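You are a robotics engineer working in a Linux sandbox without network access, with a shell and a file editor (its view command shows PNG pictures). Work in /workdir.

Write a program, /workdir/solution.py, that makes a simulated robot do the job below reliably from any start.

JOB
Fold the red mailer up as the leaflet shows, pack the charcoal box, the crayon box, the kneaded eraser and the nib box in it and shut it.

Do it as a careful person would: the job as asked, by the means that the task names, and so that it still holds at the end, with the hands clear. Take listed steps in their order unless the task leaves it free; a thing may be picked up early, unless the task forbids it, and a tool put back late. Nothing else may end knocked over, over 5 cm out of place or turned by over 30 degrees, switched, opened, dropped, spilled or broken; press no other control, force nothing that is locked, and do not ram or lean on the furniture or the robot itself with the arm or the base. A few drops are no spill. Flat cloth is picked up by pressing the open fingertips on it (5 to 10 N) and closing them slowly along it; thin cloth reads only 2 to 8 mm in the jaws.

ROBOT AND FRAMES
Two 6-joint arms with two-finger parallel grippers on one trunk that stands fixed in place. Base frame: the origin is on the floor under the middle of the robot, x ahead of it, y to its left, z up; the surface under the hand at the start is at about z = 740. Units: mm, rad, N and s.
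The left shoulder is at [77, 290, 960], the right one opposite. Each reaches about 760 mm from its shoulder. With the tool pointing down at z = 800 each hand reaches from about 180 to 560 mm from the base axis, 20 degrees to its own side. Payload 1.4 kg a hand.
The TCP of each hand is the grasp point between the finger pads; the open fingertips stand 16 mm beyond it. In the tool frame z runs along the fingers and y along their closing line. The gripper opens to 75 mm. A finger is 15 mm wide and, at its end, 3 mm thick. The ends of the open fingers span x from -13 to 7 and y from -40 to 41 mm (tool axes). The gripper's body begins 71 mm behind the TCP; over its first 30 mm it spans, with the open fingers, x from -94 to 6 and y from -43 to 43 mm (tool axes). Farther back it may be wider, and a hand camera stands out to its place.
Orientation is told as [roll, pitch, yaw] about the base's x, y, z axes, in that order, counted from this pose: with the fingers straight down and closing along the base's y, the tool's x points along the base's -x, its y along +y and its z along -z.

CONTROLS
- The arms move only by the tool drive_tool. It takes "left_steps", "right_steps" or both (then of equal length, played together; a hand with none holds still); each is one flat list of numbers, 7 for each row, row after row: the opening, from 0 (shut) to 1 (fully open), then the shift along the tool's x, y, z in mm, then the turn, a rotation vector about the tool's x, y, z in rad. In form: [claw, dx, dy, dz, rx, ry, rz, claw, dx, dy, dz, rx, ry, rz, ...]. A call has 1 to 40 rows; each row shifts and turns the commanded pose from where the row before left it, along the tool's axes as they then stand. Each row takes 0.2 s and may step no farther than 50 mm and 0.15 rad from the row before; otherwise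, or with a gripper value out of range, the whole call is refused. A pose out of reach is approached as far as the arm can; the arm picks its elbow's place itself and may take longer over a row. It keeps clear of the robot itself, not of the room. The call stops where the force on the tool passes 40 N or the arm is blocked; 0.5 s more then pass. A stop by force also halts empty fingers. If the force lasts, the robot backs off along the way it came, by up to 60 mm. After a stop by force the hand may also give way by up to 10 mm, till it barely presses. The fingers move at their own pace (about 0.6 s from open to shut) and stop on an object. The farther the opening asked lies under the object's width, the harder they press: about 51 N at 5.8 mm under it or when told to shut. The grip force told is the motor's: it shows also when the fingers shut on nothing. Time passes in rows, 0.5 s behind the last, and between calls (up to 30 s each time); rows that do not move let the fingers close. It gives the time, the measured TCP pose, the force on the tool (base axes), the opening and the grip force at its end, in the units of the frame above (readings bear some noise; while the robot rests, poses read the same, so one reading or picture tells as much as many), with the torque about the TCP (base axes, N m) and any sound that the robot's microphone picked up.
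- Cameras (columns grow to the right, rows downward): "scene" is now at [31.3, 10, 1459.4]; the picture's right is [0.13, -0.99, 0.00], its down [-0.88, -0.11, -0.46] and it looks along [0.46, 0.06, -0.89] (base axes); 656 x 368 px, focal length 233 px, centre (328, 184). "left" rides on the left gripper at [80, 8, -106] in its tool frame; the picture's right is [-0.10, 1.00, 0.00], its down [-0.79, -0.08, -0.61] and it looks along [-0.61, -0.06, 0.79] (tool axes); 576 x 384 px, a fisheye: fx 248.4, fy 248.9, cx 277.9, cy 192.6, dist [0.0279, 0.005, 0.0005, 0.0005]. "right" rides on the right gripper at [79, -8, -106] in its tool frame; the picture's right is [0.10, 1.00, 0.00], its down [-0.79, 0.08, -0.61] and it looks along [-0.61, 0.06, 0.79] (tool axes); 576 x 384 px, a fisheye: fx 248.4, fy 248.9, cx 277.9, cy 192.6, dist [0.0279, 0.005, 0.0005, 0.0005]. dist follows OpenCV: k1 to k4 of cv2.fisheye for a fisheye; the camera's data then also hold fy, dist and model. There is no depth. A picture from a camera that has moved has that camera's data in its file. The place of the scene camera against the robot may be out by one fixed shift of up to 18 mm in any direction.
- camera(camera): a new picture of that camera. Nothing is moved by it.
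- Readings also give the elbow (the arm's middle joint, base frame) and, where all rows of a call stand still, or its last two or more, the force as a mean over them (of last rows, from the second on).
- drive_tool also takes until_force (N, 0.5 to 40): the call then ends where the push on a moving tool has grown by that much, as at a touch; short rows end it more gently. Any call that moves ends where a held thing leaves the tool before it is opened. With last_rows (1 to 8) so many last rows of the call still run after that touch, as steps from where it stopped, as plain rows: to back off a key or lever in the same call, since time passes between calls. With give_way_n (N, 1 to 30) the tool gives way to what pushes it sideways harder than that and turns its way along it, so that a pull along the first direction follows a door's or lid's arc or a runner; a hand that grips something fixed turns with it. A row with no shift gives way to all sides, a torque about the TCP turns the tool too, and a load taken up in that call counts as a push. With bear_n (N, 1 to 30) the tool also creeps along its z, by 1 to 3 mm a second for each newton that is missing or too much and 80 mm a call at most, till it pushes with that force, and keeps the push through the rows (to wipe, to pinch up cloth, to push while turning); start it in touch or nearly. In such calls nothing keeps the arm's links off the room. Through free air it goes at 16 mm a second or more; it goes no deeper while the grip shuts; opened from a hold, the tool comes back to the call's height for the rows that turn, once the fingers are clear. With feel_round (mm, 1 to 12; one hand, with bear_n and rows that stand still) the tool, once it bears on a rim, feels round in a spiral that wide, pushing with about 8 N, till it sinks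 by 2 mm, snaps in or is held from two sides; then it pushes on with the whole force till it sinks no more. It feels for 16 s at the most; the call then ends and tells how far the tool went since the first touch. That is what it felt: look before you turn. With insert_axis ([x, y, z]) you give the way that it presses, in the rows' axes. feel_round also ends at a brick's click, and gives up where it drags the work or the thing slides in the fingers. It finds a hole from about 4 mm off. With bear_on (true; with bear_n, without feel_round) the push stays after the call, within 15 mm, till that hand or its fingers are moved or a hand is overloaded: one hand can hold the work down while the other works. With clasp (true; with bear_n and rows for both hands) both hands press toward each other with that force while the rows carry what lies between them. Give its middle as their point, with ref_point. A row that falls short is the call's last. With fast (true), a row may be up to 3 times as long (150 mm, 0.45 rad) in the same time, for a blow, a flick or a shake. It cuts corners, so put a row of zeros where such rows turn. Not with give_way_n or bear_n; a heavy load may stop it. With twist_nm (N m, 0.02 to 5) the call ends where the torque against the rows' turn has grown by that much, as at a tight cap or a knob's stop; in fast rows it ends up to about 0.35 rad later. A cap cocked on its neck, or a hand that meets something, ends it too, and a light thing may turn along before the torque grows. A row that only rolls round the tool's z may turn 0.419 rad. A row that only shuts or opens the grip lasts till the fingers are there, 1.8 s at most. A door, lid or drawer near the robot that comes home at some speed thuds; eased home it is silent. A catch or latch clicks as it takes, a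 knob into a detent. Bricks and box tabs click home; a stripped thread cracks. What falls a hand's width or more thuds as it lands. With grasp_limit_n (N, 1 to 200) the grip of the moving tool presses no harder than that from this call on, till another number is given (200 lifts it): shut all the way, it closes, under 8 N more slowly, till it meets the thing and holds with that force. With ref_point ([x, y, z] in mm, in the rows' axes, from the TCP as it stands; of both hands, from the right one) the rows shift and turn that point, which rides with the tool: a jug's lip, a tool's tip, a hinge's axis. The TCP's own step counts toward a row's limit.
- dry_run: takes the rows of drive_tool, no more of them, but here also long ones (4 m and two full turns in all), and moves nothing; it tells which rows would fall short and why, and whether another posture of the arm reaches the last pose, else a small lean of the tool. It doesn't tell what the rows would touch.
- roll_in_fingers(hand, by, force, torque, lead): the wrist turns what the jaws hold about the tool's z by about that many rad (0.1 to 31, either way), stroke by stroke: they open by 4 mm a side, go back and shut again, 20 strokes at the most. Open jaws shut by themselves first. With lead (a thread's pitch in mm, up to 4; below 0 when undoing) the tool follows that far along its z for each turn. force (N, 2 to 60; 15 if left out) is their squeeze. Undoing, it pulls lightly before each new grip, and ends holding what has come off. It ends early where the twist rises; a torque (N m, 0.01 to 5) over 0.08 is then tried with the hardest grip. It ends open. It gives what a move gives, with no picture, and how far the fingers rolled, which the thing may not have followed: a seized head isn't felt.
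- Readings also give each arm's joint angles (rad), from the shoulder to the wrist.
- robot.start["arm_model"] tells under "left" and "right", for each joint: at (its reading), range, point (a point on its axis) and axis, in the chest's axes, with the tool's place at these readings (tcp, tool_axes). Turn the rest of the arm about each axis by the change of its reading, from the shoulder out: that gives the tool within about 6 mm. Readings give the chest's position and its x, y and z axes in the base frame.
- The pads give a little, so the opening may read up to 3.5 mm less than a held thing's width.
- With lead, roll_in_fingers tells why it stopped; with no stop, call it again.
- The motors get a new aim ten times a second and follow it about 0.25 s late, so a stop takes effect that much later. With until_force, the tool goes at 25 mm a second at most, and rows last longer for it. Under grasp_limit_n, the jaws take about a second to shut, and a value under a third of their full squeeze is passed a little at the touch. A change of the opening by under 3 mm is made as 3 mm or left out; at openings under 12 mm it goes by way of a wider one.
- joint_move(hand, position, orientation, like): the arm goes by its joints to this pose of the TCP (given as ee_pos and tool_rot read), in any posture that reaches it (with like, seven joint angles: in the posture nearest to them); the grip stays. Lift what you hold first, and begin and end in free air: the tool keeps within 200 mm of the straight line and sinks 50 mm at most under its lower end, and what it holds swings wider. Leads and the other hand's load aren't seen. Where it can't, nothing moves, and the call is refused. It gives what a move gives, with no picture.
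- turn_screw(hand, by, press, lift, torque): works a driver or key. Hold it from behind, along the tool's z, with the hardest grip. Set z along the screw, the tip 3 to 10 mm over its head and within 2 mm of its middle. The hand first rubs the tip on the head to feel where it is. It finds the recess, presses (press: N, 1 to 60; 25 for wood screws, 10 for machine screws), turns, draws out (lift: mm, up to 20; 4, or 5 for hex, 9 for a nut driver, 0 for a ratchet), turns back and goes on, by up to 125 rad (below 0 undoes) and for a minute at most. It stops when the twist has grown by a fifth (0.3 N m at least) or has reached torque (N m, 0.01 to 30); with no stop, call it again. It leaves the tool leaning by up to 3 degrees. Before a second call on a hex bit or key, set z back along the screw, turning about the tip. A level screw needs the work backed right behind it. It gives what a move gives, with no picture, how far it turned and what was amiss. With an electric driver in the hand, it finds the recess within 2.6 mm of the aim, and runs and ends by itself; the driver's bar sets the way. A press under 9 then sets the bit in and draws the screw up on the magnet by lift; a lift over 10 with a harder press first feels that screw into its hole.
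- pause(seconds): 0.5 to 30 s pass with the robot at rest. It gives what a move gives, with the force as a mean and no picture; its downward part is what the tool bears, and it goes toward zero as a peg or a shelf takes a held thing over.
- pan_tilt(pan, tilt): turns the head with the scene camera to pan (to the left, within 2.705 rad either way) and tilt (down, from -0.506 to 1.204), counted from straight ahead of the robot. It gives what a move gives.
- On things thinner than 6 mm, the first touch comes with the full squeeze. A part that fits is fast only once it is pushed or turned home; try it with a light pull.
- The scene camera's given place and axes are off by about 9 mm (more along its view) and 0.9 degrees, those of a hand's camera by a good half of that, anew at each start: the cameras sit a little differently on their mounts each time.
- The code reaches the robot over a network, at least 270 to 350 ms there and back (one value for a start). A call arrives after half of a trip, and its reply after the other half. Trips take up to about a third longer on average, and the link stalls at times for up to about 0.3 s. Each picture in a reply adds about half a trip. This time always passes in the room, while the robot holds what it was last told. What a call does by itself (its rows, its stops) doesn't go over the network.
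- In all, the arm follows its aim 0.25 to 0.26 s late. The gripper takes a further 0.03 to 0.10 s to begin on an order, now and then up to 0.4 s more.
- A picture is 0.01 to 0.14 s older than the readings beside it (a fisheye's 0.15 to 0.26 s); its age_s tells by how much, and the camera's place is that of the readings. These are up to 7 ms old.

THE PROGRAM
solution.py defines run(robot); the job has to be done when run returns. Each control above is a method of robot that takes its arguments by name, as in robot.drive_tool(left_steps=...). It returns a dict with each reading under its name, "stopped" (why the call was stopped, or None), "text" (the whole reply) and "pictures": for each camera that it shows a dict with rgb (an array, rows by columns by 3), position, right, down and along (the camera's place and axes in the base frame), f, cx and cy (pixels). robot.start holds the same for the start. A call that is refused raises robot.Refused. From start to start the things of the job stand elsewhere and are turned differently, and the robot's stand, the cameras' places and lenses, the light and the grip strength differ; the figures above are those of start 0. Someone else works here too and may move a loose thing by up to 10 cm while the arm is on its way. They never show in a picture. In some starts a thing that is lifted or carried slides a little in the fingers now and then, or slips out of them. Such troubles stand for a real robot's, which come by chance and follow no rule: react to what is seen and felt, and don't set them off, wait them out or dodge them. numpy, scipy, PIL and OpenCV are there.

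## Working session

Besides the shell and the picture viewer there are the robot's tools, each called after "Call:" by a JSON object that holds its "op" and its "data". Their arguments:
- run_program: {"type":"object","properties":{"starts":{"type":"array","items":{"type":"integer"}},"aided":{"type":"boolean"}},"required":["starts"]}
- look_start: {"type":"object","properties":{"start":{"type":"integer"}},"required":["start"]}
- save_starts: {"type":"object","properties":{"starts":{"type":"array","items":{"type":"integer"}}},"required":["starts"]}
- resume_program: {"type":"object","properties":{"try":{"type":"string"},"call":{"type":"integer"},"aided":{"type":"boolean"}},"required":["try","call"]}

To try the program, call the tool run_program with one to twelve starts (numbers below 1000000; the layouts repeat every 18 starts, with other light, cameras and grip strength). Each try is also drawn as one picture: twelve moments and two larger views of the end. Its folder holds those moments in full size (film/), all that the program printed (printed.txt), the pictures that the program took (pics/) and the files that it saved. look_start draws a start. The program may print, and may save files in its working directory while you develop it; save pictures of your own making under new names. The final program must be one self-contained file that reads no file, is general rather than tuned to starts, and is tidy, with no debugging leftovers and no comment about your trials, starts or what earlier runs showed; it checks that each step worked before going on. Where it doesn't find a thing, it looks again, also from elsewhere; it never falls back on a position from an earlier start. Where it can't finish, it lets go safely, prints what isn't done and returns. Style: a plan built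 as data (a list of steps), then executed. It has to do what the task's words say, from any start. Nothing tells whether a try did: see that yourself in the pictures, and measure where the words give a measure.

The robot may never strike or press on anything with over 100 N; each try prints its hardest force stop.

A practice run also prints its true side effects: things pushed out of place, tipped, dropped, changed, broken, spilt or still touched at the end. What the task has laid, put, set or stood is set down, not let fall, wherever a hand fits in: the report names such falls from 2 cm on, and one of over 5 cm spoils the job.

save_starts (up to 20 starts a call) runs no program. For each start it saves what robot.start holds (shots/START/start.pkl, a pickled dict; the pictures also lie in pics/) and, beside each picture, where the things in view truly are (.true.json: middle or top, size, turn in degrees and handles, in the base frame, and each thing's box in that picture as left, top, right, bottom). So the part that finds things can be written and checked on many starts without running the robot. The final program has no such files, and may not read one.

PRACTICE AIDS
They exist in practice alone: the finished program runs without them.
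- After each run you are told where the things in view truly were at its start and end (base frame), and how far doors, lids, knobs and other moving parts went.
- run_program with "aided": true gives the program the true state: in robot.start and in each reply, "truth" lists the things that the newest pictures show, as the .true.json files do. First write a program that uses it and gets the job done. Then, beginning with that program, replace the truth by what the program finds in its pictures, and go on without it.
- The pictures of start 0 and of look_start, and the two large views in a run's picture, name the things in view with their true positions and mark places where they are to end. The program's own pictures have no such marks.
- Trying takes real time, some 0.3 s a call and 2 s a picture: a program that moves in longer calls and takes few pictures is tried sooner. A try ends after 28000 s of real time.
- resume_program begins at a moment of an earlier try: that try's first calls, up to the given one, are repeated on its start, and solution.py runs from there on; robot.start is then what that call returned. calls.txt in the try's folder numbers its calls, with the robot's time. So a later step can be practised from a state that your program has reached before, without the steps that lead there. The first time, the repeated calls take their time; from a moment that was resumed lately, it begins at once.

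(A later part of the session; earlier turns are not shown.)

```bash
cd /workdir && cat src/sides.py src/lid.py
```

```text
HOLD_DEPTH, CARRY_ANGLE = 24.0, 72.0
WORKER, TAG = {-1: 'left', 1: 'right'}, {-1: ' L', 1: ' R'}


def leaning(s, outward, frontward):
    """Tool axes with the camera toward the box's front, the wrist leaned toward side s and toward the front."""
    return tool(swung(EZ, s * EX, outward), -EY, frontward)


def carry(job, grip, path):
    """Pinches the front wall and slides the box along a path by it."""
    pinch(job, grip, HOLD_DEPTH)
    if not pinched(job, grip.hand):
        raise Trouble('the front wall was missed')
    way = grip.way(max(CARRY_ANGLE, job.angles['front']), HOLD_DEPTH).but(EZ)
    job.move({grip.hand: [way.carried(box) for box in [job.box] + path]}, 14)
    job.box = path[-1]


def turn_round(job):
    path = slide(job.box, job.facing(), 1.0)

    def reach(grip):
        return np.cumprod([grip.ease(box, [job.angles['front'], CARRY_ANGLE]) > 0.2 for box in [job.box] + path]).sum() - 1
    grip = easiest((reach(g) - g.lean / 100, g) for g in grips('front'))
    carry(job, grip, path[:reach(grip)])
    let_go(job, grip, job.angles['front'], HOLD_DEPTH)


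def holding(s):
    return Grip(WORKER[-s], 'front', (-s * 60, -51.6), 52.1, s, 36)


def can_hold(job, s):
    return min(holding(s).ease(box, [job.angles['front'], CARRY_ANGLE], HOLD_DEPTH)
               for box in [job.box] + slide(job.box, job.facing(), 1.0)) > 0.08 and job.lies_at(job.facing(), 110, 30)


def hold_front(job, s):
    """For work on side s, the other hand takes the front wall, sets the box straight and bears down on it."""
    grip = holding(s)
    if job.holder == grip.hand:
        return
    release_front(job)
    if not can_hold(job, s):
        turn_round(job)
        job.look()
    carry(job, grip, slide(job.box, job.facing(), 1.0))
    rest = job.angles['front']
    job.go(grip.hand, grip.way(max(CARRY_ANGLE, rest), HOLD_DEPTH, press=6),
           grip.way(np.clip(rest, 83, 90), HOLD_DEPTH, press=12, torque=100 * (rest < 80)), speed=6)
    job.holder, job.front_rest, job.angles['front'] = grip.hand, min(rest, 90), 88
    job.look('front')


def release_front(job):
    if job.holder:
        s = SIDE[job.holder]
        grip, job.holder, job.angles['front'] = holding(s), None, job.front_rest
        job.go(grip.hand, grip.way(job.front_rest, HOLD_DEPTH, press=4), speed=6)
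        let_go(job, grip, job.front_rest, HOLD_DEPTH)
        job.go(grip.hand, job.goal(grip.hand).but([-s * 90, -20, 20]), speed=40)
        job.look('front')


def set_straight(job):
    if not job.lies_at(job.facing(), 15, 7):
        hold_front(job, 1)
    release_front(job)


def fold_ear(job, s, wall):
    hand, name, back = WORKER[s], wall + ' ear' + TAG[s], wall == 'back'

    def way(angle, share=1.0, radius=31.0):
        t = back * np.interp(angle, (20, 100), (0, 1))
        T = frames({**job.angles, name: angle, 'back': (1 - t) * job.angles['back'] + t * 90})[name]
        return Way(tool(swung(EZ, -EY, 4 * back + 20 * t), -s * EX, -30),
                   apply(T, (s * (94.8 + radius), 75 if back else -75, -4)), 0,
                   share * (55 / radius * T[:3, 2] - 1.5 * t * EZ), CORNER)
    hold_front(job, s)
    start = way(job.angles[name] - 22, 0)
    job.travel({hand: [start.but([s * 25, 0, 45]), start]}, 70)
    most = 154 if back else 143
    job.go(hand, *[way(angle) for angle in np.linspace(job.angles[name] + 15, most, 8)], *[way(most)] * 16, speed=8)
    job.angles[name] = most
    job.note('ear', hand)
    job.angles[name] = 82
    job.go(hand, way(115, 0.5), way(90, 0.1), way(60, 0), way(60, 0).but([s * 25, 0, 45]), speed=10)


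def side_way(s, outer, roll, radius, opening, outward, share=1.0):
    """The finger on the inner half of a side wall that is raised and rolled by these angles."""
    tag = TAG[s]
    T = frames({'outer' + tag: outer, 'top' + tag: roll / 2, 'inner' + tag: roll / 2})['inner' + tag]
    at = apply(T, (s * (158.2 + radius), np.interp(roll, (60, 120), (-20, -10)), -CARD / 2))
    R = leaning(s, outward, np.interp(outer, (25, 70), (0, 38)))
    point = fingertip(R, -s * EX, opening, 2.5) if radius < 50 else fingertip(R, -s * EX, opening, 4.5) - 18 * EZ
    return Way(R, at, opening, share * 110 / radius * (T[:3, 2] + s * T[:3, 0] * (roll > 110)), point)


def get_under(job, s):
    """Tips the box to get a finger under a side wall that lies flat."""
    hand, holder = WORKER[s], WORKER[-s]
    under = side_way(s, 6, 7, 50, 0, 45, 0)
    job.travel({hand: [under.but([s * 32, 0, 50]), under.but([s * 32, 0, 8])]}, 70)
    held, crease = job.goal(holder), pose(None, -s * 98.2 * EX)
    tipped = held.free().carried(crease @ pose(turn(-s * 0.125 * EY)) @ inv(crease))
    job.move({hand: [under.but(s * 32 * EX)] * 3 + [under], holder: [held.free(), tipped]}, 5, job.box)
    job.move({hand: [side_way(s, 14, 14, 50, 0, 45, 0.3)], holder: [held.free(), held]}, 5, job.box)
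    job.go(hand, side_way(s, 30, 20, 50, 0, 45, 0.5), speed=9)


def raise_side(job, s):
    """Folds a side wall up and its inner half over, from flat or from where it has sprung back to."""
    hand, outer = WORKER[s], job.angles['outer' + TAG[s]]

    def outside(x, outward, opening, push=0.0):
        R = leaning(s, outward, 38 - outward / 3)
        return Way(R, (s * x, -12, 35), opening, -s * push * EX, fingertip(R, s * EX, opening))
    if outer > 25 and job.misses[roll_in, s]:
        job.travel({hand: [outside(190, 45, 62).but(30 * EZ), outside(190, 45, 62)]}, 70)
        job.go(hand, outside(110, 45, 62), *[outside(99, *k, 4) for k in ((45, 62), (20, 46), (0, 41))], speed=6)
    else:
        if outer > 25:
            start = side_way(s, outer - 15, 0, 34, 0, 45, 0)
            job.travel({hand: [start.but([s * 45, 0, 30]), start.but(s * 45 * EX), start]}, 70)
        else:
            get_under(job, s)
        job.go(hand, *[side_way(s, *k) for k in ((47, 22, 34, 0, 35, 0.4), (66, 22, 35, 0, 15, 0.4), (88, 24, 36, 10, 0, 0.5))],
               speed=9)
        job.go(hand, *[side_way(s, 90, roll, 37, opening, 0) for roll, opening in ((60, 45), (95, 54), (125, 50))], speed=5)
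    job.angles['outer' + TAG[s]] = 90
    job.note('up', hand, hand, 'scene')


def roll_in(job, s):
    """Rolls the inner wall over the ears and squeezes it, low down, till its tab drops into the slot."""
    hand, tag = WORKER[s], TAG[s]
    job.misses[roll_in, s] += 1
    job.go(hand, side_way(s, 90, 150, 37, min(38, job.goal(hand).opening - 9), 0), side_way(s, 90, 168, 37, 26, 0), speed=5)
    job.angles.update({'top' + tag: 78, 'inner' + tag: 102, 'front': 90, 'back': 87})
    job.note('168', hand)

    def astride(z, opening, press=0.0):
        return Way(leaning(s, 0, 38), (s * 94.7, -13, z), opening, -press * EZ, CORNER)
    job.go(hand, *[astride(14, 16, -2).but(-3 * s * EX)] * 2, *[astride(14, 0, -2)] * 3, speed=3)
    for opening in (8.5, 9.2, 7.8):
        job.go(hand, *[astride(15, 15)] * 2, *[astride(31, 15)] * 2, *[astride(29, opening)] * 4,
               astride(27, opening, 12), *[astride(21, opening, 17)] * 3, astride(19, opening), speed=4)
        job.note('stroke', hand)
        if 'click' in job.heard:
            break
    job.go(hand, *[astride(19, 32)] * 3, astride(72, 32).but(-5 * EY), astride(80, 32).but([s * 60, -20, 0]),
           speed=14)
    job.note('off', hand)


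def press_home(job, s):
    hand = WORKER[s]

    def way(z, press=0.0):
        return Way(leaning(s, 0, 31), (s * 92, -16, z), 0, -press * EZ, CORNER)
    job.travel({hand: [way(80)]}, 80)
    job.go(hand, way(72), way(62), way(53), *[way(54, 22)] * 2, speed=4)
    job.note('pressed', hand)
    job.go(hand, way(56), way(68), way(75).but([s * 60, -20, 0]))
    job.angles.update({'top' + TAG[s]: 90, 'inner' + TAG[s]: 90})


def square_back(job, s):
    """Nudges the back wall upright from behind, so that its ears lie low enough for the side wall to roll over."""
    def way(x, y):
        return Way(tool(EZ, s * EX, 50), (s * x, y, 95), 0, point=CORNER)
    behind = apply(frames(job.angles)['lid'], (0, 145, 0))[1] + 32
    job.travel({WORKER[s]: [way(170, -20), way(170, behind), way(113, behind)]}, 95)
    job.go(WORKER[s], way(113, 40), way(113, 40), speed=6)
    job.note('square', WORKER[s], 'scene', WORKER[s])
    job.angles['back'] = 88
    job.go(WORKER[s], way(115, 88), way(170, 90), way(170, -20))


def fold_side(job):
    """Rolls a side wall in; one whose wing is bent comes second, when the back wall is held upright."""
    s = min({-1, 1} - job.clicked, key=lambda s: (max(job.angles['wing' + TAG[s]], 7), s))
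    outer, *others = [name + TAG[s] for name in ('outer', 'top', 'wing')]

    def caught():
        return job.angles[outer] > 78 and job.misses[roll_in, s] > (0 if 'click' in job.heard else 2)
    hold_front(job, s)
    job.go(WORKER[-s], holding(s).way(90, HOLD_DEPTH, press=12, torque=100))
    if not caught():
        if job.angles['back'] < 87 and not job.clicked:
            square_back(job, s)
            job.look('back')
        raise_side(job, s)
        job.heard = ''
        roll_in(job, s)
    if 'click' not in job.heard:
        job.look(outer, *others)
    if job.angles[outer] > 78:
        press_home(job, s)
        job.look(outer, *others)
    if caught():
        job.clicked.add(s)
        job.latched.update({name + TAG[s]: 90.0 for name in ('outer', 'top', 'inner', 'front ear', 'back ear')})
        job.angles.update(job.latched)
        job.front_rest = 88
def on_lid(job, lid):
    """Flat coordinates of the lid and its flaps -> the box's axes, with the lid at this angle."""
    return frames({**job.angles, 'lid': lid})['lid'] @ pose(None, -CARD / 2 * EZ)


def tip_tuck(job, s):
    """Pinches the tuck flap and folds it far over by laying the lid back under it."""
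    hand, grip = WORKER[s], Grip(WORKER[s], 'tuck', (s * 50, 203.8), 45.6, s, 38)

    def way(lid, slope, depth=22.0, opening=0.0, share=0.0):
        return grip.way(slope - lid, depth, opening, 5 * share, 270 * share).carried(on_lid(job, lid))
    hold_front(job, s)
    lid = job.angles['lid']
    slope = np.clip(lid + job.angles['tuck'], 20, 60)
    job.travel({hand: [way(lid, slope, -25, 50), way(lid, slope, -5, 50)]}, 150)
    job.go(hand, way(lid, slope, opening=50), *[way(lid, slope)] * 3, speed=7)
    job.note('pinch', hand)
    job.go(hand, *[way(*np.array([lid, slope]) * (1 - t) + np.array([-68, 75]) * t, share=min(1, 3 * t))
                   for t in np.linspace(0.1, 1, 8)], *[way(-68, 75, share=1)] * 15, speed=7)
    job.note('tipped', hand, *HANDS)
    job.go(hand, way(-50, 66, share=0.4), way(-30, 55), way(-8, 70), speed=8)
    job.note('back', hand, *HANDS)
    job.angles.update(lid=-27, tuck=80)
    job.go(hand, way(-27, 53), *[way(-27, 53, opening=40)] * 2, way(-27, 53, -25, 40),
           way(-27, 53, -25, 40).but([s * 90, 0, -10]), speed=14)


def tip_wing(job, s):
    """Pinches a wing of the lid and turns it to the front."""
    hand, name = WORKER[s], 'wing' + TAG[s]
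    grip = Grip(hand, name, (s * 86.9, 156), 43.1, s, -10)

    def way(angle, depth=14.0, opening=0.0, torque=0.0):
        return grip.way(angle, depth, opening, torque=torque).carried(on_lid(job, job.angles['lid']))
    start = max(12.0, job.angles[name])
    job.travel({hand: [way(start, -30, 50).but(-40 * EY), way(start, -25, 50), way(start, -5, 50)]}, 100)
    job.go(hand, way(start, opening=50), *[way(start)] * 3, speed=7)
    job.note('pinch', hand)
    job.go(hand, *[way(angle, torque=100) for angle in np.linspace(start + 15, 100, 5)], *[way(100, torque=100)] * 8, speed=8)
    job.note('tipped', hand)
    job.angles[name] = 54
    job.go(hand, way(54), *[way(54, opening=40)] * 2, way(54, -30, 40), speed=12)


def fold_wing(job, s):
    hand, name = WORKER[s], 'wing' + TAG[s]

    def way(angle, share=1.0, radius=31.0):
        T = frames({**job.angles, 'lid': job.angles['lid'] - share * np.interp(angle, (90, 160), (0, 12)), name: angle})[name]
        azimuth = np.interp(angle, (30, 90, 165), (12, 28, 64))
        R = tool(swung(swung(s * EX, -EY, azimuth), EZ, 20), swung(s * EX, -EY, azimuth + 90))
        return Way(R, apply(T, (s * (86.9 + radius), 152, -CARD / 2)), 0, share * 85 / radius * T[:3, 2], CORNER)
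    hold_front(job, s)
    if job.angles[name] < 40:
        tip_wing(job, s)
    rest = job.angles[name]
    start = way(rest - 30, 0)
    job.travel({hand: [start.but([s * 35, -25, 0]), start.but(25 * s * EX), start]})
    job.go(hand, *[way(rest + t * (168 - rest), min(1, 2 * t)) for t in np.linspace(0, 1, 9)], *[way(168)] * 20, speed=8)
    job.angles[name] = 165
    job.note('wing', hand, hand, 'scene')
    job.angles[name] = 92
    job.go(hand, way(130, 0.5), way(100, 0.1), way(65, 0), way(65, 0).but([s * 40, -20, 0]), speed=10)


def hold_side(job, s):
    """Sets one fingertip against the outside of a side wall, so that the other bears down on the middle of its top."""
    R = leaning(s, 55, 25)
    way = Way(R, (s * 92, -32, 56), 12, -17 * EZ, fingertip(R, EZ, 12))
    job.travel({WORKER[s]: [way.free([s * 40, 0, 30]), way.free([s * 16, 0, 4])]}, 80)
    job.go(WORKER[s], way.free(4 * EZ), way.free(-2 * EZ), way, speed=4)
    job.note('hold', WORKER[s])


def shut(job, s):
    """One fingertip pulls the lid over, the other squeezes the tuck flap in and leads it down behind the front wall."""
    set_straight(job)
    hold_side(job, -s)
    hand, rest = WORKER[s], min(job.angles['lid'], 46)

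    def moment(lid):
        return np.interp(lid - rest, (0, 3, 30, 60), (0, 40, 170, 220))

    def pull(lid, opening=74.0):
        R = tool(swung(EZ, -EY, np.interp(lid, (15, 45), (12, -2))), s * EX, np.interp(lid, (5, 45), (40, 10)))
        T = on_lid(job, lid)
        at = apply(T, (s * 15, 203.8, 0)) - np.interp(lid, (-10, 12), (22, 31)) * swung(EZ, -EY, max(lid, 12))
        return Way(R, at, opening, moment(lid) / np.interp(lid, (5, 20), (99, 68)) * T[:3, 2], fingertip(R, EY, opening, 0.7))

    def astride(lid, y, z, tilt, opening):
        R = tool(swung(EZ, -EY, tilt), s * EX, 10)
        return Way(R, (s * 15, y, z), opening, -moment(lid) / (51.6 - y - opening / 2) * EZ, fingertip(R, -EY, opening, 0.7))

    def squeeze(lid, tuck, reach):
        T = frames({**job.angles, 'lid': lid, 'tuck': tuck})
        a, b = [apply(T[name], (0, 203.8 + y, -CARD / 2)) for name, y in (('tuck', reach), ('lid', -reach))]
        return astride(lid, a[1], a[2], lid + tuck / 2 - 90, 4 * round(np.linalg.norm(a - b) / 4 - 0.4))
    start = pull(rest).but(11 * EY)
    job.travel({hand: [start.but([s * 140, -12, 48]), start.but([0, -12, 48])]}, 150)
    job.go(hand, start, speed=15)
    job.note('touch', hand, *HANDS)
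    job.go(hand, *[pull(angle) for angle in (rest, *np.linspace(rest + 3, 51, 7))], speed=6)
    job.note('lid51', hand, *HANDS)
    job.go(hand, *[pull(51, opening) for opening in (68, 62, 56, 52)],
           *[squeeze(*at) for at in np.linspace((49, 84, 32), (55, 118, 30), 10)], speed=3)
    job.note('squeezed', hand, *HANDS)
    job.go(hand, astride(62, -38, 74, 24, 32), astride(73, -42, 62, 24, 32), speed=4)
    job.note('in', hand, *HANDS)
    job.go(hand, astride(74, -48, 60, 21, 38), astride(76, -55, 60, 15, 45), speed=2)
    job.note('free', hand, *HANDS)
    job.go(hand, astride(84, -61, 58, 6, 45), astride(90, -65, 57, -2, 45), speed=1.5)
    job.note('down', hand, *HANDS)
    for press in (10, 20):
        job.go(hand, job.goal(hand).but(force=-press * EZ))
        job.note('press', hand, *HANDS)
    job.let_up(hand, 40 * EZ)
    job.let_up(WORKER[-s], np.array([-s * 30, 0, 35]))
    job.angles.update(lid=90, tuck=88)
```

```bash
cd /workdir && cat src/items.py src/spot.py
```

```text
SLOTS = {'kneaded eraser': -60.0, 'nib box': 63.0, 'charcoal box': -17.0, 'crayon box': 25.0}
ITEM_SQUEEZE, PACK_LEAN = 8.0, 39.0
PADS = np.array([2.0, 0.0, 11.0])
SEEN_INSIDE = {'kneaded eraser': 0.5, 'nib box': 0.5, 'charcoal box': 0.22, 'crayon box': 0.5}
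FOLDED = {**dict.fromkeys(PANELS, 90.0), 'floor': 0.0, 'lid': -27.0}


def gap_to(name, place, points):
    """How far the nearest of some points is from an item."""
    half = np.r_[ITEMS[name], ITEM_HEIGHT] / 2
    return np.linalg.norm(np.maximum(np.abs(apply(inv(place), points) - half * EZ) - half, 0), axis=-1).min()


def grasps(job, name, place, leans, stretch=False):
    """Ways to hold an item, in its own axes, as (merit, hand, way); with stretch, also awkward ones."""
    length, width = ITEMS[name]
    sides = [(s * EX, width, length) for s in (-1, 1)] + [(s * EY, length, width) for s in (-1, 1) if stretch]
    for hand, (camera, span, depth), lean, near in product(HANDS, sides, leans, (0, 1) if stretch else (0,)):
        way = Way(tool(EZ, camera, lean), 9.5 * EZ + near * (depth / 2 - 7) * camera, min(75.0, span + 22), point=PADS)
        tips = apply(place @ way.pose, TIP + block((-8, 8), (-way.opening / 2 - 3, way.opening / 2 + 3), [0]))
        if span < 72 and all(gap_to(other, at, tips) > 3 for other, at in job.items.items() if other != name):
            room = min(ease(hand, place @ way.but(z * EZ).pose) for z in (0, 35))
            yield min(room, 0.1 if span > 60 or near or lean > 48 else 0.4 if span > width else 0.5), hand, way


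def way_in(hand, way, x, y=4.0, yaw=0.0):
    """An item's poses from beside the box, over its side wall and in under the lid's flaps, to a place on its floor."""
    roll, spin = turn(-0.004 * x * EY), turn((yaw - np.sign(way.R[0, 0]) * np.pi / 2) * EZ)
    stages = [(-165 * SIDE[hand], -34, 25, 0), (-150 * SIDE[hand], -34, 66, 8), (x, -29, 66, 8), (x, -6, 64, 8),
              (x, -4, 35, 8), (x, -1, 15, 4), (x, 0, 0, 0)]
    return [pose(roll @ turn(np.radians(pitch) * EX) @ spin, (across, y + ahead, CARD + up + 0.06 * abs(x)))
            for across, ahead, up, pitch in stages]


def packing_grasp(job, name, place, margin):
    """The best way to take an item to the folded box without brushing that, as (merit, hand, way)."""
    obstacles = np.vstack([rim_points(panel_poses(job.facing(), FOLDED)), job.leaflet])
    for room, hand, way in sorted(grasps(job, name, place, [PACK_LEAN]), key=lambda option: -option[0]):
        beside = way.carried(job.facing() @ way_in(hand, way, SLOTS[name])[0])
        path = [way.carried(place), *arc(hand, way.but(22 * EZ).carried(place), beside)[:-1]]
        if room > 0.06 and all(clears(hand, at, obstacles, margin) for at in path):
            return room, hand, way
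    return -1.0, None, None


def in_the_way(job, name, place, margin):
    """Whether an item there lies where the blank will sweep or the hands will work."""
    corners = apply(place, footprint(name, margin))
    middles = np.array([apply(box, MIDDLE) for box in slide(job.box, job.sideways())])
    return (np.linalg.norm(corners[:, None] - middles, axis=2).min() < 228
            or ((corners[:, 0] < middles[-1, 0] + 45) & (np.abs(corners[:, 1] + 35) < 305)).any())


def parking_spot(job, name, hand, way):
    options, start = [], job.items[name][:3, 3]
    for x, y in product(np.arange(job.near + 60, job.far - 60, 20), np.arange(-400, job.leftmost + 1, 20)):
        for yaw in np.radians([0, -30 * np.sign(y)]) if y * SIDE[hand] > 200 else ():
            spot = on_table(x, y, yaw + np.pi * (way.R[0, 0] > 0.5))
            if in_the_way(job, name, spot, 10) or any(gap_to(other, at, apply(spot, footprint(name))) < 35
                                                      for other, at in job.items.items() if other != name):
                continue
            room = min(ease(hand, spot @ way.pose), packing_grasp(job, name, spot, 25)[0], 0.35)
            options.append((room - np.linalg.norm(spot[:3, 3] - start) / 3000, spot))
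    return easiest(options)


def seek(job, name, views, reach=np.inf, least=0.5):
    """Notes where views show an item best, within reach of its last place; tells whether they do."""
    last = job.items[name][:2, 3] if name in job.items else np.zeros(2)
    low, high = np.maximum(last - reach, (job.near + 10, -490)), np.minimum(last + reach, (job.far + 80, 490))
    leaflet = block(*zip(job.leaflet.min(0), job.leaflet.max(0)))
    merit, place = max((spot_item(view.without([leaflet], 2), name, low, high) for view in views),
                       key=lambda match: match[0], default=(0.0, BENCH))
    job.tell_seek(name, views, merit, place)
    seen = merit > (0.25 if np.linalg.norm(place[:2, 3] - last) < 12 else least)
    if seen:
        job.items[name] = place
    return seen


def find(job, name):
    """Finds an item near its last place, else anywhere, else from other points of view."""
    if seek(job, name, job.views, 130 if name in job.items else np.inf):
        return
    if not any(seek(job, name, views, least=least) for least, views in zip((0.55, 0.5, 0.45, 0.4), job.outlooks())):
        raise Trouble('the %s is not to be seen' % name)


def is_inside(job, name):
    """Whether an item is seen in the box's red light, or was last known there and is seen nowhere else."""
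    view, middle = copy.copy(job.views[0]), job.box[:2, 3]
    view.rgb = view.rgb * np.float32([1.8, 2.3, 2.3])
    merit, place = spot_item(view, name, middle - (30, 75), middle + (30, 75), CARD)
    job.tell_seek(name + ' inside', [view], merit, place)
    if merit > SEEN_INSIDE[name]:
        job.items[name] = place
    else:
        seek(job, name, job.views)
    return (np.abs(place_of(inv(job.box) @ job.items[name])[:2]) < (90, 50)).all()


def find_items(job):
    for name in ITEMS:
        find(job, name)
    job.leftmost = max(345.0, *[place[1, 3] for place in job.items.values()])


def pick(job, name, hand, way):
    """Takes an item off the table, after a look at it from just above."""
    was = job.items[name]
    job.travel({hand: [way.but(45 * EZ, opening=75)] * 2}, job.clear_height(), was)
    seen = any(seek(job, name, [job.view(camera)], 130) for camera in (hand, 'scene'))
    moved, job.misses[pick, name] = inv(was) @ job.items[name], 0 if seen else job.misses[pick, name] + 1
    if np.linalg.norm(moved[:3, 3]) > 20 or abs(moved[0, 0]) < 0.95 or job.misses[pick, name] == 1:
        raise Trouble('the %s is not seen where it was' % name)
    place = job.items[name] = job.items[name] @ pose(turn(np.pi * EZ * (moved[0, 0] < 0)))
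    job.go(hand, way.but(22 * EZ), way, way, speed=10, frame=place)
    take_up(job, hand, way, place)


def take_up(job, hand, way, place):
    job.go(hand, *[way.but(opening=0)] * 6, frame=place, grasp_limit_n=ITEM_SQUEEZE)
    job.go(hand, way.but(22 * EZ, opening=0), speed=15, frame=place)


def holds(job, name, hand, way):
    """Notes an item as being where a hand has taken it; tells whether the jaws still stand as wide as it is."""
    job.items[name] = on_table(*place_of(job.arms[hand].goal.pose @ inv(way.pose)))
    return np.abs(job.arms[hand].width - np.array(ITEMS[name])).min() < 6


def set_down(job, name, hand, way, place, spare, away):
    job.go(hand, way.but(6 * EZ, opening=0), way.but(-EZ, opening=0), way.but(-EZ, opening=0), speed=6, frame=place)
    opened, job.items[name] = way.but(opening=job.arms[hand].width + spare), place
    job.go(hand, opened, opened, opened.but(0.25 * away), opened.but(away), speed=15, frame=place, grasp_limit_n=200)


def misplaced(job):
    """The items that are in the way or awkward to pack; of one that has been parked, a little less is asked."""
    return [name for name, at in job.items.items() for slack in [name in job.parked]
            if in_the_way(job, name, at, -10 * slack) or packing_grasp(job, name, at, 14 - 6 * slack)[0] < 0.2 - 0.12 * slack]


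def park(job, names):
    """Moves one of some items to where it is out of the way and handy to pack."""
    obstacles = np.vstack([rim_points(panel_poses(job.box, job.angles)), job.leaflet])
    name, hand, way = easiest([(merit * (1 - abs(way.R[2, 0] + 0.5) / 10), (name, hand, way)) for name in names
                               for merit, hand, way in grasps(job, name, job.items[name], (0, 20, 35, 45, 51), True)
                               if merit > 0 and clears(hand, way.carried(job.items[name]), obstacles, 4)], 0.0)
    spot = parking_spot(job, name, hand, way)
    pick(job, name, hand, way)
    if holds(job, name, hand, way):
        job.travel({hand: [way.but(22 * EZ, opening=0)]}, 0, spot)
    if holds(job, name, hand, way):
        set_down(job, name, hand, way, spot, 22, 50 * EZ)
        job.parked.add(name)
    job.look()
    find(job, name)


def make_room(job):
    for name in misplaced(job):
        find(job, name)
    park(job, misplaced(job))


def lower_in(job, name, hand, way, poses):
    """Sets what the hand holds over the box down on its floor and draws the hand out; tells whether it was still held."""
    if holds(job, name, hand, way):
        job.go(hand, *[way.but(opening=0).carried(at) for at in poses[3:6]], speed=12)
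    held = holds(job, name, hand, way)
    if held:
        set_down(job, name, hand, way, job.box @ poses[6], 5, 20 * EZ)
    job.go(hand, *[way.but(opening=job.goal(hand).opening).carried(at).but(-5 * EY) for at in poses[2:0:-1]])
    return held


def bring_in(job, name):
    """Carries an item from the table to its place in the row; tells whether it was set down there."""
    find(job, name)
    _, hand, way = packing_grasp(job, name, job.items[name], 5)
    if hand is None:
        park(job, [name])
        return False
    poses, held = way_in(hand, way, SLOTS[name]), way.but(opening=0)
    pick(job, name, hand, way)
    if holds(job, name, hand, way):
        job.travel({hand: [held.carried(poses[0])]})
    if not holds(job, name, hand, way):
        return False
    job.go(hand, held.carried(poses[1]), held.carried(poses[2]))
    return lower_in(job, name, hand, way, poses)


def lay_straight(job, name):
    """Takes up an item that has fallen into the box and sets it down in its place; tells whether it did."""
    x, y, yaw = place_of(inv(job.box) @ job.items[name])
    hand = WORKER[1 if x > 0 else -1]
    way = Way(tool(EZ, EX, np.interp(y, (-35, 0), (10, PACK_LEAN))), 9.5 * EZ, ITEMS[name][1] + 11, point=PADS)
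    poses = way_in(hand, way, x, y, np.clip(yaw % np.pi - np.pi / 2, -0.6, 0.6))
    job.misses[lay_straight, name] += 1
    job.travel({hand: [way.carried(at) for at in poses[1:3]]}, 90)
    job.go(hand, *[way.carried(at) for at in poses[3:]], speed=10)
    take_up(job, hand, way, job.box @ poses[6])
    return lower_in(job, name, hand, way, way_in(hand, way, SLOTS[name], min(y, 4.0)))


def pack(job, name):
    set_straight(job)
    fallen = job.misses[pack, name] and is_inside(job, name)
    job.misses[pack, name] += 1
    laid = lay_straight(job, name) if fallen else bring_in(job, name)
    job.look()
    if is_inside(job, name) and (laid or job.misses[lay_straight, name] > 1):
        job.packed.add(name)
ITEMS = {'kneaded eraser': (42.0, 32.0), 'nib box': (52.0, 26.0), 'charcoal box': (82.0, 32.0),
         'crayon box': (70.0, 30.0)}
ITEM_HEIGHT = 16.0
CONTRAST = {'kneaded eraser': 0.5, 'nib box': 0.35, 'charcoal box': 0.9, 'crayon box': 0.4}
PRINT = {'label': (0.46, -0.26, 0.10), 'brand': (0.24, 0.20, 0.38), 'above': (0.5, 0.14, 0.5), 'below': (0.5, -0.5, -0.3)}


def footprint(name, margin=0.0):
    x, y = np.array(ITEMS[name]) / 2 + margin
    return block((-x, 0, x), (-y, 0, y), [0])


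def tint(name, rgb):
    """How much each pixel has of an item's colour, from 0 to 1."""
    r, g, b = np.moveaxis(rgb / (rgb.sum(-1, keepdims=True) + 30), -1, 0)
    share = {'kneaded eraser': np.minimum(b - r, 1.5 * (b - g)) / 0.08 - 0.6,
             'nib box': np.minimum(g - r, g - b) / 0.05 - 0.5,
             'crayon box': np.minimum(r - g, 1.5 * (g - b) - 0.25 * (r - b)) / 0.04 - 0.7,
             'charcoal box': 2.4 - np.ptp([r, g, b], axis=0) / 0.04}[name]
    return np.clip(share, 0, 1)


def stencil(points, step, n):
    """How much of each cell of a grid round the origin the hull of some points covers."""
    hull = cv2.convexHull((points[:, 1::-1] * 4 / step + 4 * n + 1.5).round().astype(np.int32))
    fine = cv2.fillConvexPoly(np.zeros((8 * n + 4, 8 * n + 4), np.float32), hull, 1)
    return cv2.resize(fine, None, fx=0.25, fy=0.25, interpolation=cv2.INTER_AREA)


def match_item(view, name, xs, ys, yaws, base, foot=0.0):
    """An item's best match on a grid of places, by its colour and white label; its foot shows shifted from its top."""
    step, size = xs[1] - xs[0], np.array([*ITEMS[name], 0])
    n = int((np.linalg.norm(size) / 2 + np.abs(foot).max() + 10) / step)
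    grid = table_grid(*[v[0] + step * np.arange(-n, len(v) + n) for v in (xs, ys)], base + ITEM_HEIGHT)
    rgb, options = view.at(view.rgb, grid), []
    white, colour, clear = np.log(rgb.min(2) + 25), tint(name, rgb), view.at(view.clear, grid)

    def mean(layer, area):
        return cv2.filter2D(layer, -1, area / area.sum())[n:-n, n:-n]
    for yaw in yaws:
        R = turn(yaw * EZ)
        label, brand, above, below = [stencil(block((-half, half), span, [0]) * size @ R.T, step, n) for half, *span in PRINT.values()]
        body, round_it = [stencil(np.vstack([top, top + foot]), step, n) for top in (footprint(name, m) @ R.T for m in (0, 7))]
        upper = mean(white, above)
        contrast = (mean(white, label) - np.maximum(upper, mean(white, below)) + 0.5 * (mean(white, brand) - upper)) / CONTRAST[name]
        if name == 'charcoal box':
            merit = contrast * np.minimum(mean(colour, above), mean(colour, below))
        else:
            merit = np.maximum(contrast + 0.7, 0) * (mean(colour, body - label) - mean(colour, round_it - body))
        merit *= mean(clear, label + above + below) > 0.97
        i, j = np.unravel_index(merit.argmax(), merit.shape)
        options.append((merit[i, j], xs[i], ys[j], yaw))
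    return max(options)


def spot_item(view, name, low, high, base=0.0):
    """An item's merit and pose within an area of the table."""
    merit, x, y, yaw = match_item(view, name, *[np.arange(a, b, 4.0) for a, b in zip(low, high)], np.radians(range(0, 360, 15)), base)
    sight = view.camera[:3, 3] - (x, y, TABLE + base)
    foot = np.clip(sight * ITEM_HEIGHT / sight[2], -45, 45) * (1, 1, 0)
    for near, turns in ((np.arange(-18.0, 19, 2), range(0, 360, 10)), (np.arange(-4.0, 5), range(-6, 7, 2))):
        merit, x, y, yaw = match_item(view, name, x + near, y + near, yaw + np.radians(turns), base, foot)
    return merit, on_table(x, y, yaw) @ pose(None, base * EZ)
```

```bash
cd /workdir && cat src/survey.py src/walls.py
```

```text
SCENE_SPREAD = np.array([0.012, 0.012, 0.012, 12.0, 12.0, 14.0])


def find_leaflet(view):
    """Points all over the white leaflet, which leans back from its foot, or None."""
    ys = SURVEY_YS[np.abs(SURVEY_YS) < 370]
    grid = table_grid(SURVEY_XS, ys, 0)
    clear, grey = view.at(view.clear, grid) > 0.99, view.at(view.rgb, grid).min(2)
    white = (clear & (grey > 1.55 * np.median(grey[clear]))).astype(np.uint8)
    _, patches, boxes, _ = cv2.connectedComponentsWithStats(cv2.morphologyEx(white, cv2.MORPH_OPEN, disc(1)))
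    for top, k in sorted((top, k) for k, (_, top, wide, _, _) in enumerate(boxes) if wide > 35 and SURVEY_XS[top] > 500):
        across = ys[(patches[top:top + 15] == k).any(0)]
        return np.array([(SURVEY_XS[top] + 0.15 * z, y, TABLE + z)
                         for y in np.linspace(across[0], across[-1], 30) for z in range(0, 260, 10)])
    return None


def find_edge(view):
    """How far ahead the table's top begins, behind its dark front face."""
    xs, lines = np.arange(185.0, 420.0, 3.0), []
    for skew in np.linspace(-0.04, 0.04, 9):
        grid = table_grid(xs, SURVEY_YS, 0)
        grid[..., 0] += skew * grid[..., 1]
        hidden = view.at(view.clear * (1 - cv2.dilate(view.red, disc(4))), grid) < 0.99
        rise = gaussian_filter1d(np.log(view.at(view.rgb, grid).mean(2) + 10), 1.0, axis=0, order=1)
        lines.append(np.ma.median(np.ma.array(rise, mask=hidden), axis=1).filled(0))
    return xs[np.maximum(np.max(lines, 0), 0.05).argmax()]


def fit_flat(view, box, windows):
    """The flat blank's pose in a camera's axes and the weights of that measurement, or None."""
    (points, ways), seen = FLAT_EDGES, inv(view.camera) @ box
    for window in windows:
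        pixels, normals = edge_normals(view.picture, apply(seen, points), ways @ seen[:3, :3].T)
        found, good = view.red_ends(pixels, normals, window)
        if good.sum() < 60:
            return None

        def miss(x):
            at = project(with_lens(view.picture, x[6:]), apply(twist(x) @ seen, points[good]))
            return ((at - found[good]) * normals[good]).sum(1)
        for _ in range(4):
            r, J = slopes(miss, np.zeros(9), [1e-5] * 3 + [1e-3] * 6)
            w = 1 / (1 + (r * 8 / window) ** 2)
            H = (J.T * w) @ J
            seen = twist(-np.linalg.solve(H[:6, :6] + 1e-3 * np.eye(6), (J.T * w)[:6] @ r)) @ seen
    if (np.abs(r) < 1.0).sum() < max(60, 0.7 * good.sum()):
        return None
    spread = np.linalg.inv(H + 1e-6 * np.eye(9)) * 0.3 ** 2 + np.diag([1.1e-3] * 3 + [0.3] * 3 + [0.01] * 3) ** 2
    return seen, np.linalg.cholesky(np.linalg.inv(spread)).T


def calibrate(sightings, box):
    """Fits the arms' and cameras' flaws, and the blank's place, to sightings of the flat blank."""
    n = len(FLAW_MEAN)
    mean = np.r_[FLAW_MEAN, FLAW_MEAN, np.zeros(6), place_of(box)]
    spread = np.r_[FLAW_SPREAD, FLAW_SPREAD, SCENE_SPREAD, 40, 40, 0.1]
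    spans = {'left': np.arange(n), 'right': np.arange(n, 2 * n), 'scene': np.arange(2 * n, 2 * n + 6)}
    x = mean.copy()
    for tolerance in (1e9, 1e9, 200, 60, 60):
        H, g, misses = np.diag(spread ** -2.0), (x - mean) / spread ** 2, []
        for shot, seen, weights in sightings:
            def miss(y):
                off = inv(shot.camera(y)) @ on_table(*y[-3:]) @ inv(seen)
                return weights @ np.r_[rotvec(off[:3, :3]), off[:3, 3], y[30:33] if shot.name in HANDS else (0, 0, 0)]
            at = np.r_[spans[shot.name], -3, -2, -1]
            r, J = slopes(miss, x[at], spread[at] * 1e-2)
            H[np.ix_(at, at)] += J.T @ J / (1 + r @ r / tolerance)
            g[at] += J.T @ r / (1 + r @ r / tolerance)
            misses.append(np.linalg.norm(r))
        x = x - np.linalg.solve(H, g)
    return {name: x[at] for name, at in spans.items()}, on_table(*x[-3:]), np.array(misses)


def viewpoints(job, hand, count):
    """Poses over the table from which pictures of the blank tell most about where the fingertips truly go."""
    chance, edges = np.random.default_rng(0), apply(job.box, FLAT_EDGES[0])
    options, wanted, known = [], 0.0, np.eye(30)
    for _ in range(900):
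        at = chance.uniform((280, -90, 55), (min(600, job.far - 90), 300, 130)) * (1, SIDE[hand], 1) + TABLE * EZ
        heading, tilt, lean = chance.uniform((0, -45, -25), (360, 45, 45))
        camera = swung(EX, EY, heading)
        way = Way(tool(swung(EZ, np.cross(EZ, camera), tilt), camera, lean), at, 0)
        if ease(hand, way.pose) < 0.25:
            continue
        body, q = np.vstack(arm_parts(hand, way.pose, 0)), joints(hand, way.pose)[0]
        if body[:, 2].min() < TABLE + 48 or body[:, 0].max() > job.far - 25 or (body[:, 1] * SIDE[hand]).min() < -230:
            continue
        load = gravity(hand, q)

        def moved(y):
            T = true_pose(hand, FLAW_MEAN[:30] + y * FLAW_SPREAD[:30], q, load)
            off = inv(way.pose) @ T @ twist(y[24:] * FLAW_SPREAD[24:30])
            return np.r_[apply(T, TIP), cv2.Rodrigues(off[:3, :3])[0].ravel() / 0.002, off[:3, 3] / 0.5]
        J = slopes(moved, np.zeros(30), np.full(30, 0.01))[1]
        wanted = wanted + J[:3].T @ J[:3]
        u, v = project(job.robot.start['pictures'][hand], apply(inv(way.pose @ job.arms[hand].mount), edges)).T
        if ((np.abs(u - 278) < 235) & (v > 15) & (v < 150 + 1.3 * np.abs(u - 278)) & (v < 340)).mean() > 0.55:
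            options.append((J[3:].T @ J[3:], q, way))
    chosen = []
    for _ in range(min(count, len(options))):
        chosen.append(options.pop(np.argmin([np.trace(np.linalg.solve(known + o[0], wanted)) for o in options])))
        known = known + chosen[-1][0]
    q = job.arms[hand].q
    while chosen:
        _, q, way = chosen.pop(np.argmin([np.abs(o[1] - q).sum() for o in chosen]))
        yield way


def survey(job):
    """Finds the blank and the leaflet, with the hands out of the head's view."""
    job.stand_aside()
    for pan, tilt in ((0.0, 1.05), (0.15, 1.15), (-0.15, 0.9)):
        job.robot.pan_tilt(pan=pan, tilt=tilt)
        shot = job.shot('scene')
        view = shot.view(job.flaws)
        job.box, match = find_mailer(view, on_table(400, 0, 0), job.angles, range(0, 360, 4))
        job.leaflet = find_leaflet(view)
        if match > 0.55 and job.leaflet is not None:
            job.far = job.leaflet[0, 0]
            return shot
    raise Trouble('the flat mailer and its leaflet are not to be seen')


def measure_arms(job):
    """Uses the flat blank as a target to learn where the hands and cameras truly are."""
    shots = [survey(job)]
    for hand in HANDS:
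        for way in viewpoints(job, hand, 13):
            job.travel({hand: [way] * 3}, 75, np.eye(4))
            shots.append(job.shot(hand))
        job.stand_aside(hand)
    shots.append(job.shot('scene'))
    for rough in (True, False):
        plain, sightings = {name: np.r_[flaws[:30], 0 * flaws[30:]] for name, flaws in job.flaws.items()}, []
        for shot in shots:
            view = shot.view(plain)
            fit = fit_flat(view, find_mailer(view, job.box, job.angles, range(-12, 13, 3))[0] if rough else job.box,
                           (12, 6, 3, 3) if shot.name in HANDS else (4, 3, 3))
            sightings += [(shot, *fit)] if fit else []
        job.flaws, job.box, misses = calibrate(sightings, job.box)
    job.tell(len(sightings), misses.round(1), place_of(job.box), job.far)
    good = [shot.name for (shot, _, _), miss in zip(sightings, misses) if miss < 10]
    if min(map(good.count, HANDS)) < 9 or good.count('scene') < 2:
        raise Trouble('the blank was not seen well, or did not lie still')
    for hand, arm in job.arms.items():
        arm.flaws = job.flaws[hand]
        arm.goal = arm.here(arm.goal.opening)
    job.measured, job.views = True, [shots[-1].view(job.flaws)]
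    job.near, leaflet = find_edge(job.views[0]), find_leaflet(job.views[0])
    job.leaflet = job.leaflet if leaflet is None else leaflet
    job.tell('near', job.near, job.leaflet[[0, -1]])
LIFTED = 9.0


def pry(job, grip):
    """Tips a flat flap up by its edge while the other finger bears on the card beyond its crease."""
    hand, way, wide, shut = grip.hand, grip.prying, grip.length + 22, grip.length - 3
    job.misses[pry, grip] += 1
    job.travel({hand: [way(86.5, wide).but(50 * EZ), way(86.5, wide).but(10 * EZ)]}, 50)
    job.go(hand, way(86.5, wide).but(-3 * EZ), way(86.5, wide, 22, -300), speed=3)
    job.go(hand, *[way(86.5, shut, 22, -300, 7)] * 2, grasp_limit_n=19)
    job.note('closed', hand)
    job.go(hand, *[way(angle, shut, 22, min(160, 12 * (angle - 90)), 7)
                   for angle in (*range(88, 112, 2), 120, 127)], speed=3)
    job.note('pry', hand)
    job.bent(grip.name, 42)
    last = job.goal(hand).but(opening=70)
    job.go(hand, last, last.free(), last.free(10 * EZ), last.free(60 * EZ, R=grip.tool(100)), speed=10,
           grasp_limit_n=200)


def take(job, grip):
    """Slips one finger under a flap that stands a little off the table and pinches it; tells how deep."""
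    hand, R = grip.hand, grip.tool(PINCH_ANGLE)
    edge = grip.hinge + grip.length * grip.along(job.angles[grip.name])
    depth = min(24.0, (edge[2] - 4.5) / grip.along(PINCH_ANGLE)[2] + 2)

    def way(shift, opening):
        return Way(R, edge + (depth - 2) * R[:, 2] + shift, opening, point=fingertip(R, grip.out, opening))
    above = [way(22 * grip.out + 50 * EZ, 22), way(22 * grip.out + 8 * EZ, 22)]
    under = [way(22 * grip.out, 22), way(-3 * grip.out, 22), *[way(-3 * grip.out + EZ, 9)] * 3, *[way(3 * EZ, 0)] * 3]
    job.misses[take, grip] += 1
    job.travel({hand: above}, 50)
    job.go(hand, *under, *[grip.way(PINCH_ANGLE, depth)] * 2, speed=4)
    job.note('taken', hand, 'scene')
    if not pinched(job, hand):
        raise Trouble('the flap was missed')
    return depth


def cost(job, grip, room, act):
    """What speaks against a grip: little room, the hand's lean, and how often it has failed."""
    return (0.25 / room) ** 2 + grip.lean / (12 if act is pry else 75) + job.misses[act, grip] if room > 0.03 else np.inf


def best_grip(job, name, act, hands=HANDS, box=None):
    """The cost of the best grip to pry or to take a flap with, and that grip."""
    return min(((cost(job, g, min(0.4, job.room(g.hand, g.ways_to_pry() if act is pry else g.ways_to_take(), box)), act), g)
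                for g in grips(name) if g.hand in hands), key=lambda option: option[0])


def carries(job, poses):
    """The cheapest way to slide the flat blank through poses, flap by flap: its cost, first grip and first stretch."""
    best = [(np.inf, None)] * (len(poses) - 1) + [(0.0, None)]
    for i, name in product(range(len(poses) - 2, -1, -1), SPOTS):
        lifting = 0 if job.angles[name] >= LIFTED else SPOTS[name][2] + best_grip(job, name, pry, box=poses[i])[0] / 4
        for grip in grips(name) if lifting < np.inf else ():
            least = min(0.4, job.room(grip.hand, grip.ways_to_take(), poses[i]))
            for j in range(i + 1, len(poses)):
                least = least > 0.03 and min(least, job.room(grip.hand, grip.ways_to_slide(), poses[j]))
                if least < 0.03:
                    break
                total = best[j][0] + 1 + lifting + cost(job, grip, least, take)
                best[i] = min(best[i], (total, (grip, poses[i + 1:j + 1])), key=lambda plan: plan[0])
    return best[0]


def best_carry(job):
    goal = job.sideways()
    nearer = pose(None, -50 * EX) @ goal
    routes = slide(job.box, goal), slide(job.box, goal, 1.0), slide(job.box, nearer) + slide(nearer, goal)
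    return cheapest(carries(job, [job.box] + route) for route in routes)


def slide_round(job):
    """Lifts a flap of the flat blank, or, with that done, slides the blank by it as far as is best."""
    grip, path = best_carry(job)
    if job.angles[grip.name] < LIFTED:
        lift_edge(job, grip.name)
    else:
        depth = take(job, grip)
        held, path = grip.way(SLIDE_ANGLE, depth, press=1, torque=100), [box @ pose(None, 10 * grip.out) for box in path]
        job.move({grip.hand: [held.carried(box) for box in [job.box] + path]}, 14)
        job.box, job.misses[take, grip] = path[-1], 0
        job.note('slid', grip.hand, 'scene')
        job.bent(grip.name, SLIDE_ANGLE)
        let_go(job, grip, SLIDE_ANGLE - 8, depth, 52)
        job.box = job.box @ pose(None, -10 * grip.out)
    job.look(grip.name)


def pinched(job, hand):
    return 1.0 < job.arms[hand].width < 5.0


def let_go(job, grip, angle, depth, opening=30.0):
    job.go(grip.hand, grip.way(angle, depth), *[grip.way(angle, depth, opening)] * 2, speed=8)
    job.go(grip.hand, grip.way(angle, -35, opening))


def pinch(job, grip, depth, height=90.0):
    """Takes a flap that stands clear of the table."""
    angle = job.angles[grip.name]
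    job.travel({grip.hand: [grip.way(angle, -30, 32), grip.way(angle, -5, 32)]}, height)
    job.go(grip.hand, grip.way(angle, depth, 32), *[grip.way(angle, depth)] * 3, speed=7)


def lift_edge(job, name):
    pry(job, cheapest([best_grip(job, name, pry)]))


def press_flat(job, name):
    """Presses a bent flap down again, with one fingertip on each side of its crease."""
    ways = [(g, Way(g.tool(90), g.hinge + 3 * g.out + EZ, 56, -18 * EZ, CORNER)) for g in grips(name)]
    hand, way = cheapest((cost(job, g, job.room(g.hand, [way, way.free(60 * EZ)]), press_flat), (g.hand, way)) for g, way in ways)
    job.travel({hand: [way.free(60 * EZ), way.free(28 * EZ)]}, 60)
    job.go(hand, way.free(-3 * EZ), *[way] * 15, speed=4)
    job.note('flat', hand, hand, 'scene')
    job.angles[name] = 15
    job.let_up(hand)


def hold_floor(job, y):
    """Presses the floor down with the right hand, which hops there if it is pressing elsewhere."""
    R = tool(swung(-EY, EZ, 43), -EX, 15)
    way, last = Way(R, (0, y, CARD), 14, -20 * EZ, fingertip(R, -EZ, 14, 2.5)), job.goal('right')
    if last.force.any():
        job.go('right', last.free(), last.free(8 * EZ), way.free(8 * EZ), speed=8)
    else:
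        job.travel({'right': [way.free(70 * EZ), way.free(10 * EZ)]}, 90 + job.angles['floor'])
    job.go('right', way.free(-3 * EZ), way, speed=4)


def draw_back_up(job):
    """Draws the lid up by its flap, taut, so that it is the back wall's crease that gives."""
    def way(grip, angle, depth, share=0.0, opening=0.0):
        T = frames({'back': angle, 'lid': 5 * share})['lid'] @ pose(None, -CARD / 2 * EZ)
        tuck = np.interp(angle, (0, 20, 50, 100), (PINCH_ANGLE, 26, 16, -28)) - 5 * share
        return grip.way(tuck, depth, opening).carried(T).but(force=5 * share * swung(EY, EZ, angle + 22))

    def room(grip):
        return min(0.4, job.room('left', grip.ways_to_take()), *[ease('left', job.box @ way(grip, a, 15).pose) for a in (50, 96)])
    grip = cheapest((cost(job, g, room(g), take) + abs(g.hinge[0]) / 200, g) for g in grips('tuck') if g.hand == 'left')
    hold_floor(job, 0)
    depth = take(job, grip)
    job.go('left', *[way(grip, angle, depth, min(1, angle / 20)) for angle in range(12, 97, 12)], speed=12)
    job.note('drawn', 'left', 'scene')
    if not pinched(job, 'left'):
        raise Trouble('the lid slipped out of the fingers')
    job.go('left', way(grip, 85, depth, 0.7), way(grip, 70, depth, 0.4), way(grip, 52, depth), speed=14)
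    hold_floor(job, -33)
    job.go('left', *[way(grip, 52, depth, opening=40)] * 2, way(grip, 52, -30, opening=40), way(grip, 25, -40, opening=40),
           speed=14)
    job.angles.update(back=52, tuck=3)
    job.look('back', 'tuck')


def lid_point(angle, radius, x=0.0):
    """A point on the outer face of the back wall and lid while they stand in one plane."""
    return np.array([x, 51.6, CARD / 2]) + radius * swung(EY, EZ, angle) - CARD / 2 * swung(EY, EZ, angle + 90)


def raise_back(job):
    def way(angle, radius, slope, share=1.0):
        R = tool(swung(EY, EZ, slope), -EX, 15)
        return Way(R, lid_point(angle, radius), 0, share * 210 / radius * swung(EY, EZ, angle + 90),
                   fingertip(R, -EY, 0, 2.5))
    if job.angles['back'] < 25:
        draw_back_up(job)
    else:
        hold_floor(job, -33)
    job.travel({'left': [way(8, 170, 42, 0)]}, 50)
    job.go('left', way(13, 80, 42, 0), way(20, 46, 42, 0), way(35, 41, 42, 0), speed=14)
    job.note('under', 'left', 'scene')
    job.go('left', way(55, 42, 42, 0), way(72, 44, 42, 0.3), way(90, 45, 46, 0.8), way(110, 47, 52, 1.2), speed=6)
    job.note('110', 'left', 'scene')
    job.go('left', way(126, 48, 56, 1.6), way(142, 48, 60, 2.2), way(160, 47, 64, 3.2), speed=6)
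    job.robot.pause(seconds=12)
    job.note('164', 'left')
    job.bent('back', 146)
    job.go('left', way(145, 47, 60, 0.7), way(125, 47, 54, 0.3), way(100, 46, 50, 0), way(70, 45, 45, 0),
           way(35, 90, 45, 0), speed=10)
    job.let_up('right', 80 * swung(-EY, EZ, 50))


def raise_front(job):
    grip = cheapest([best_grip(job, 'front', take, ['right'])])
    depth = take(job, grip)
    job.go(grip.hand, *[grip.way(angle, depth, press=2, torque=200) for angle in (60, 80, 97)], speed=6)
    job.robot.pause(seconds=4)
    job.note('97', grip.hand, grip.hand, 'scene')
    job.go(grip.hand, grip.way(76, depth), speed=6)
    job.bent('front', 100)
    let_go(job, grip, 52, depth)
```

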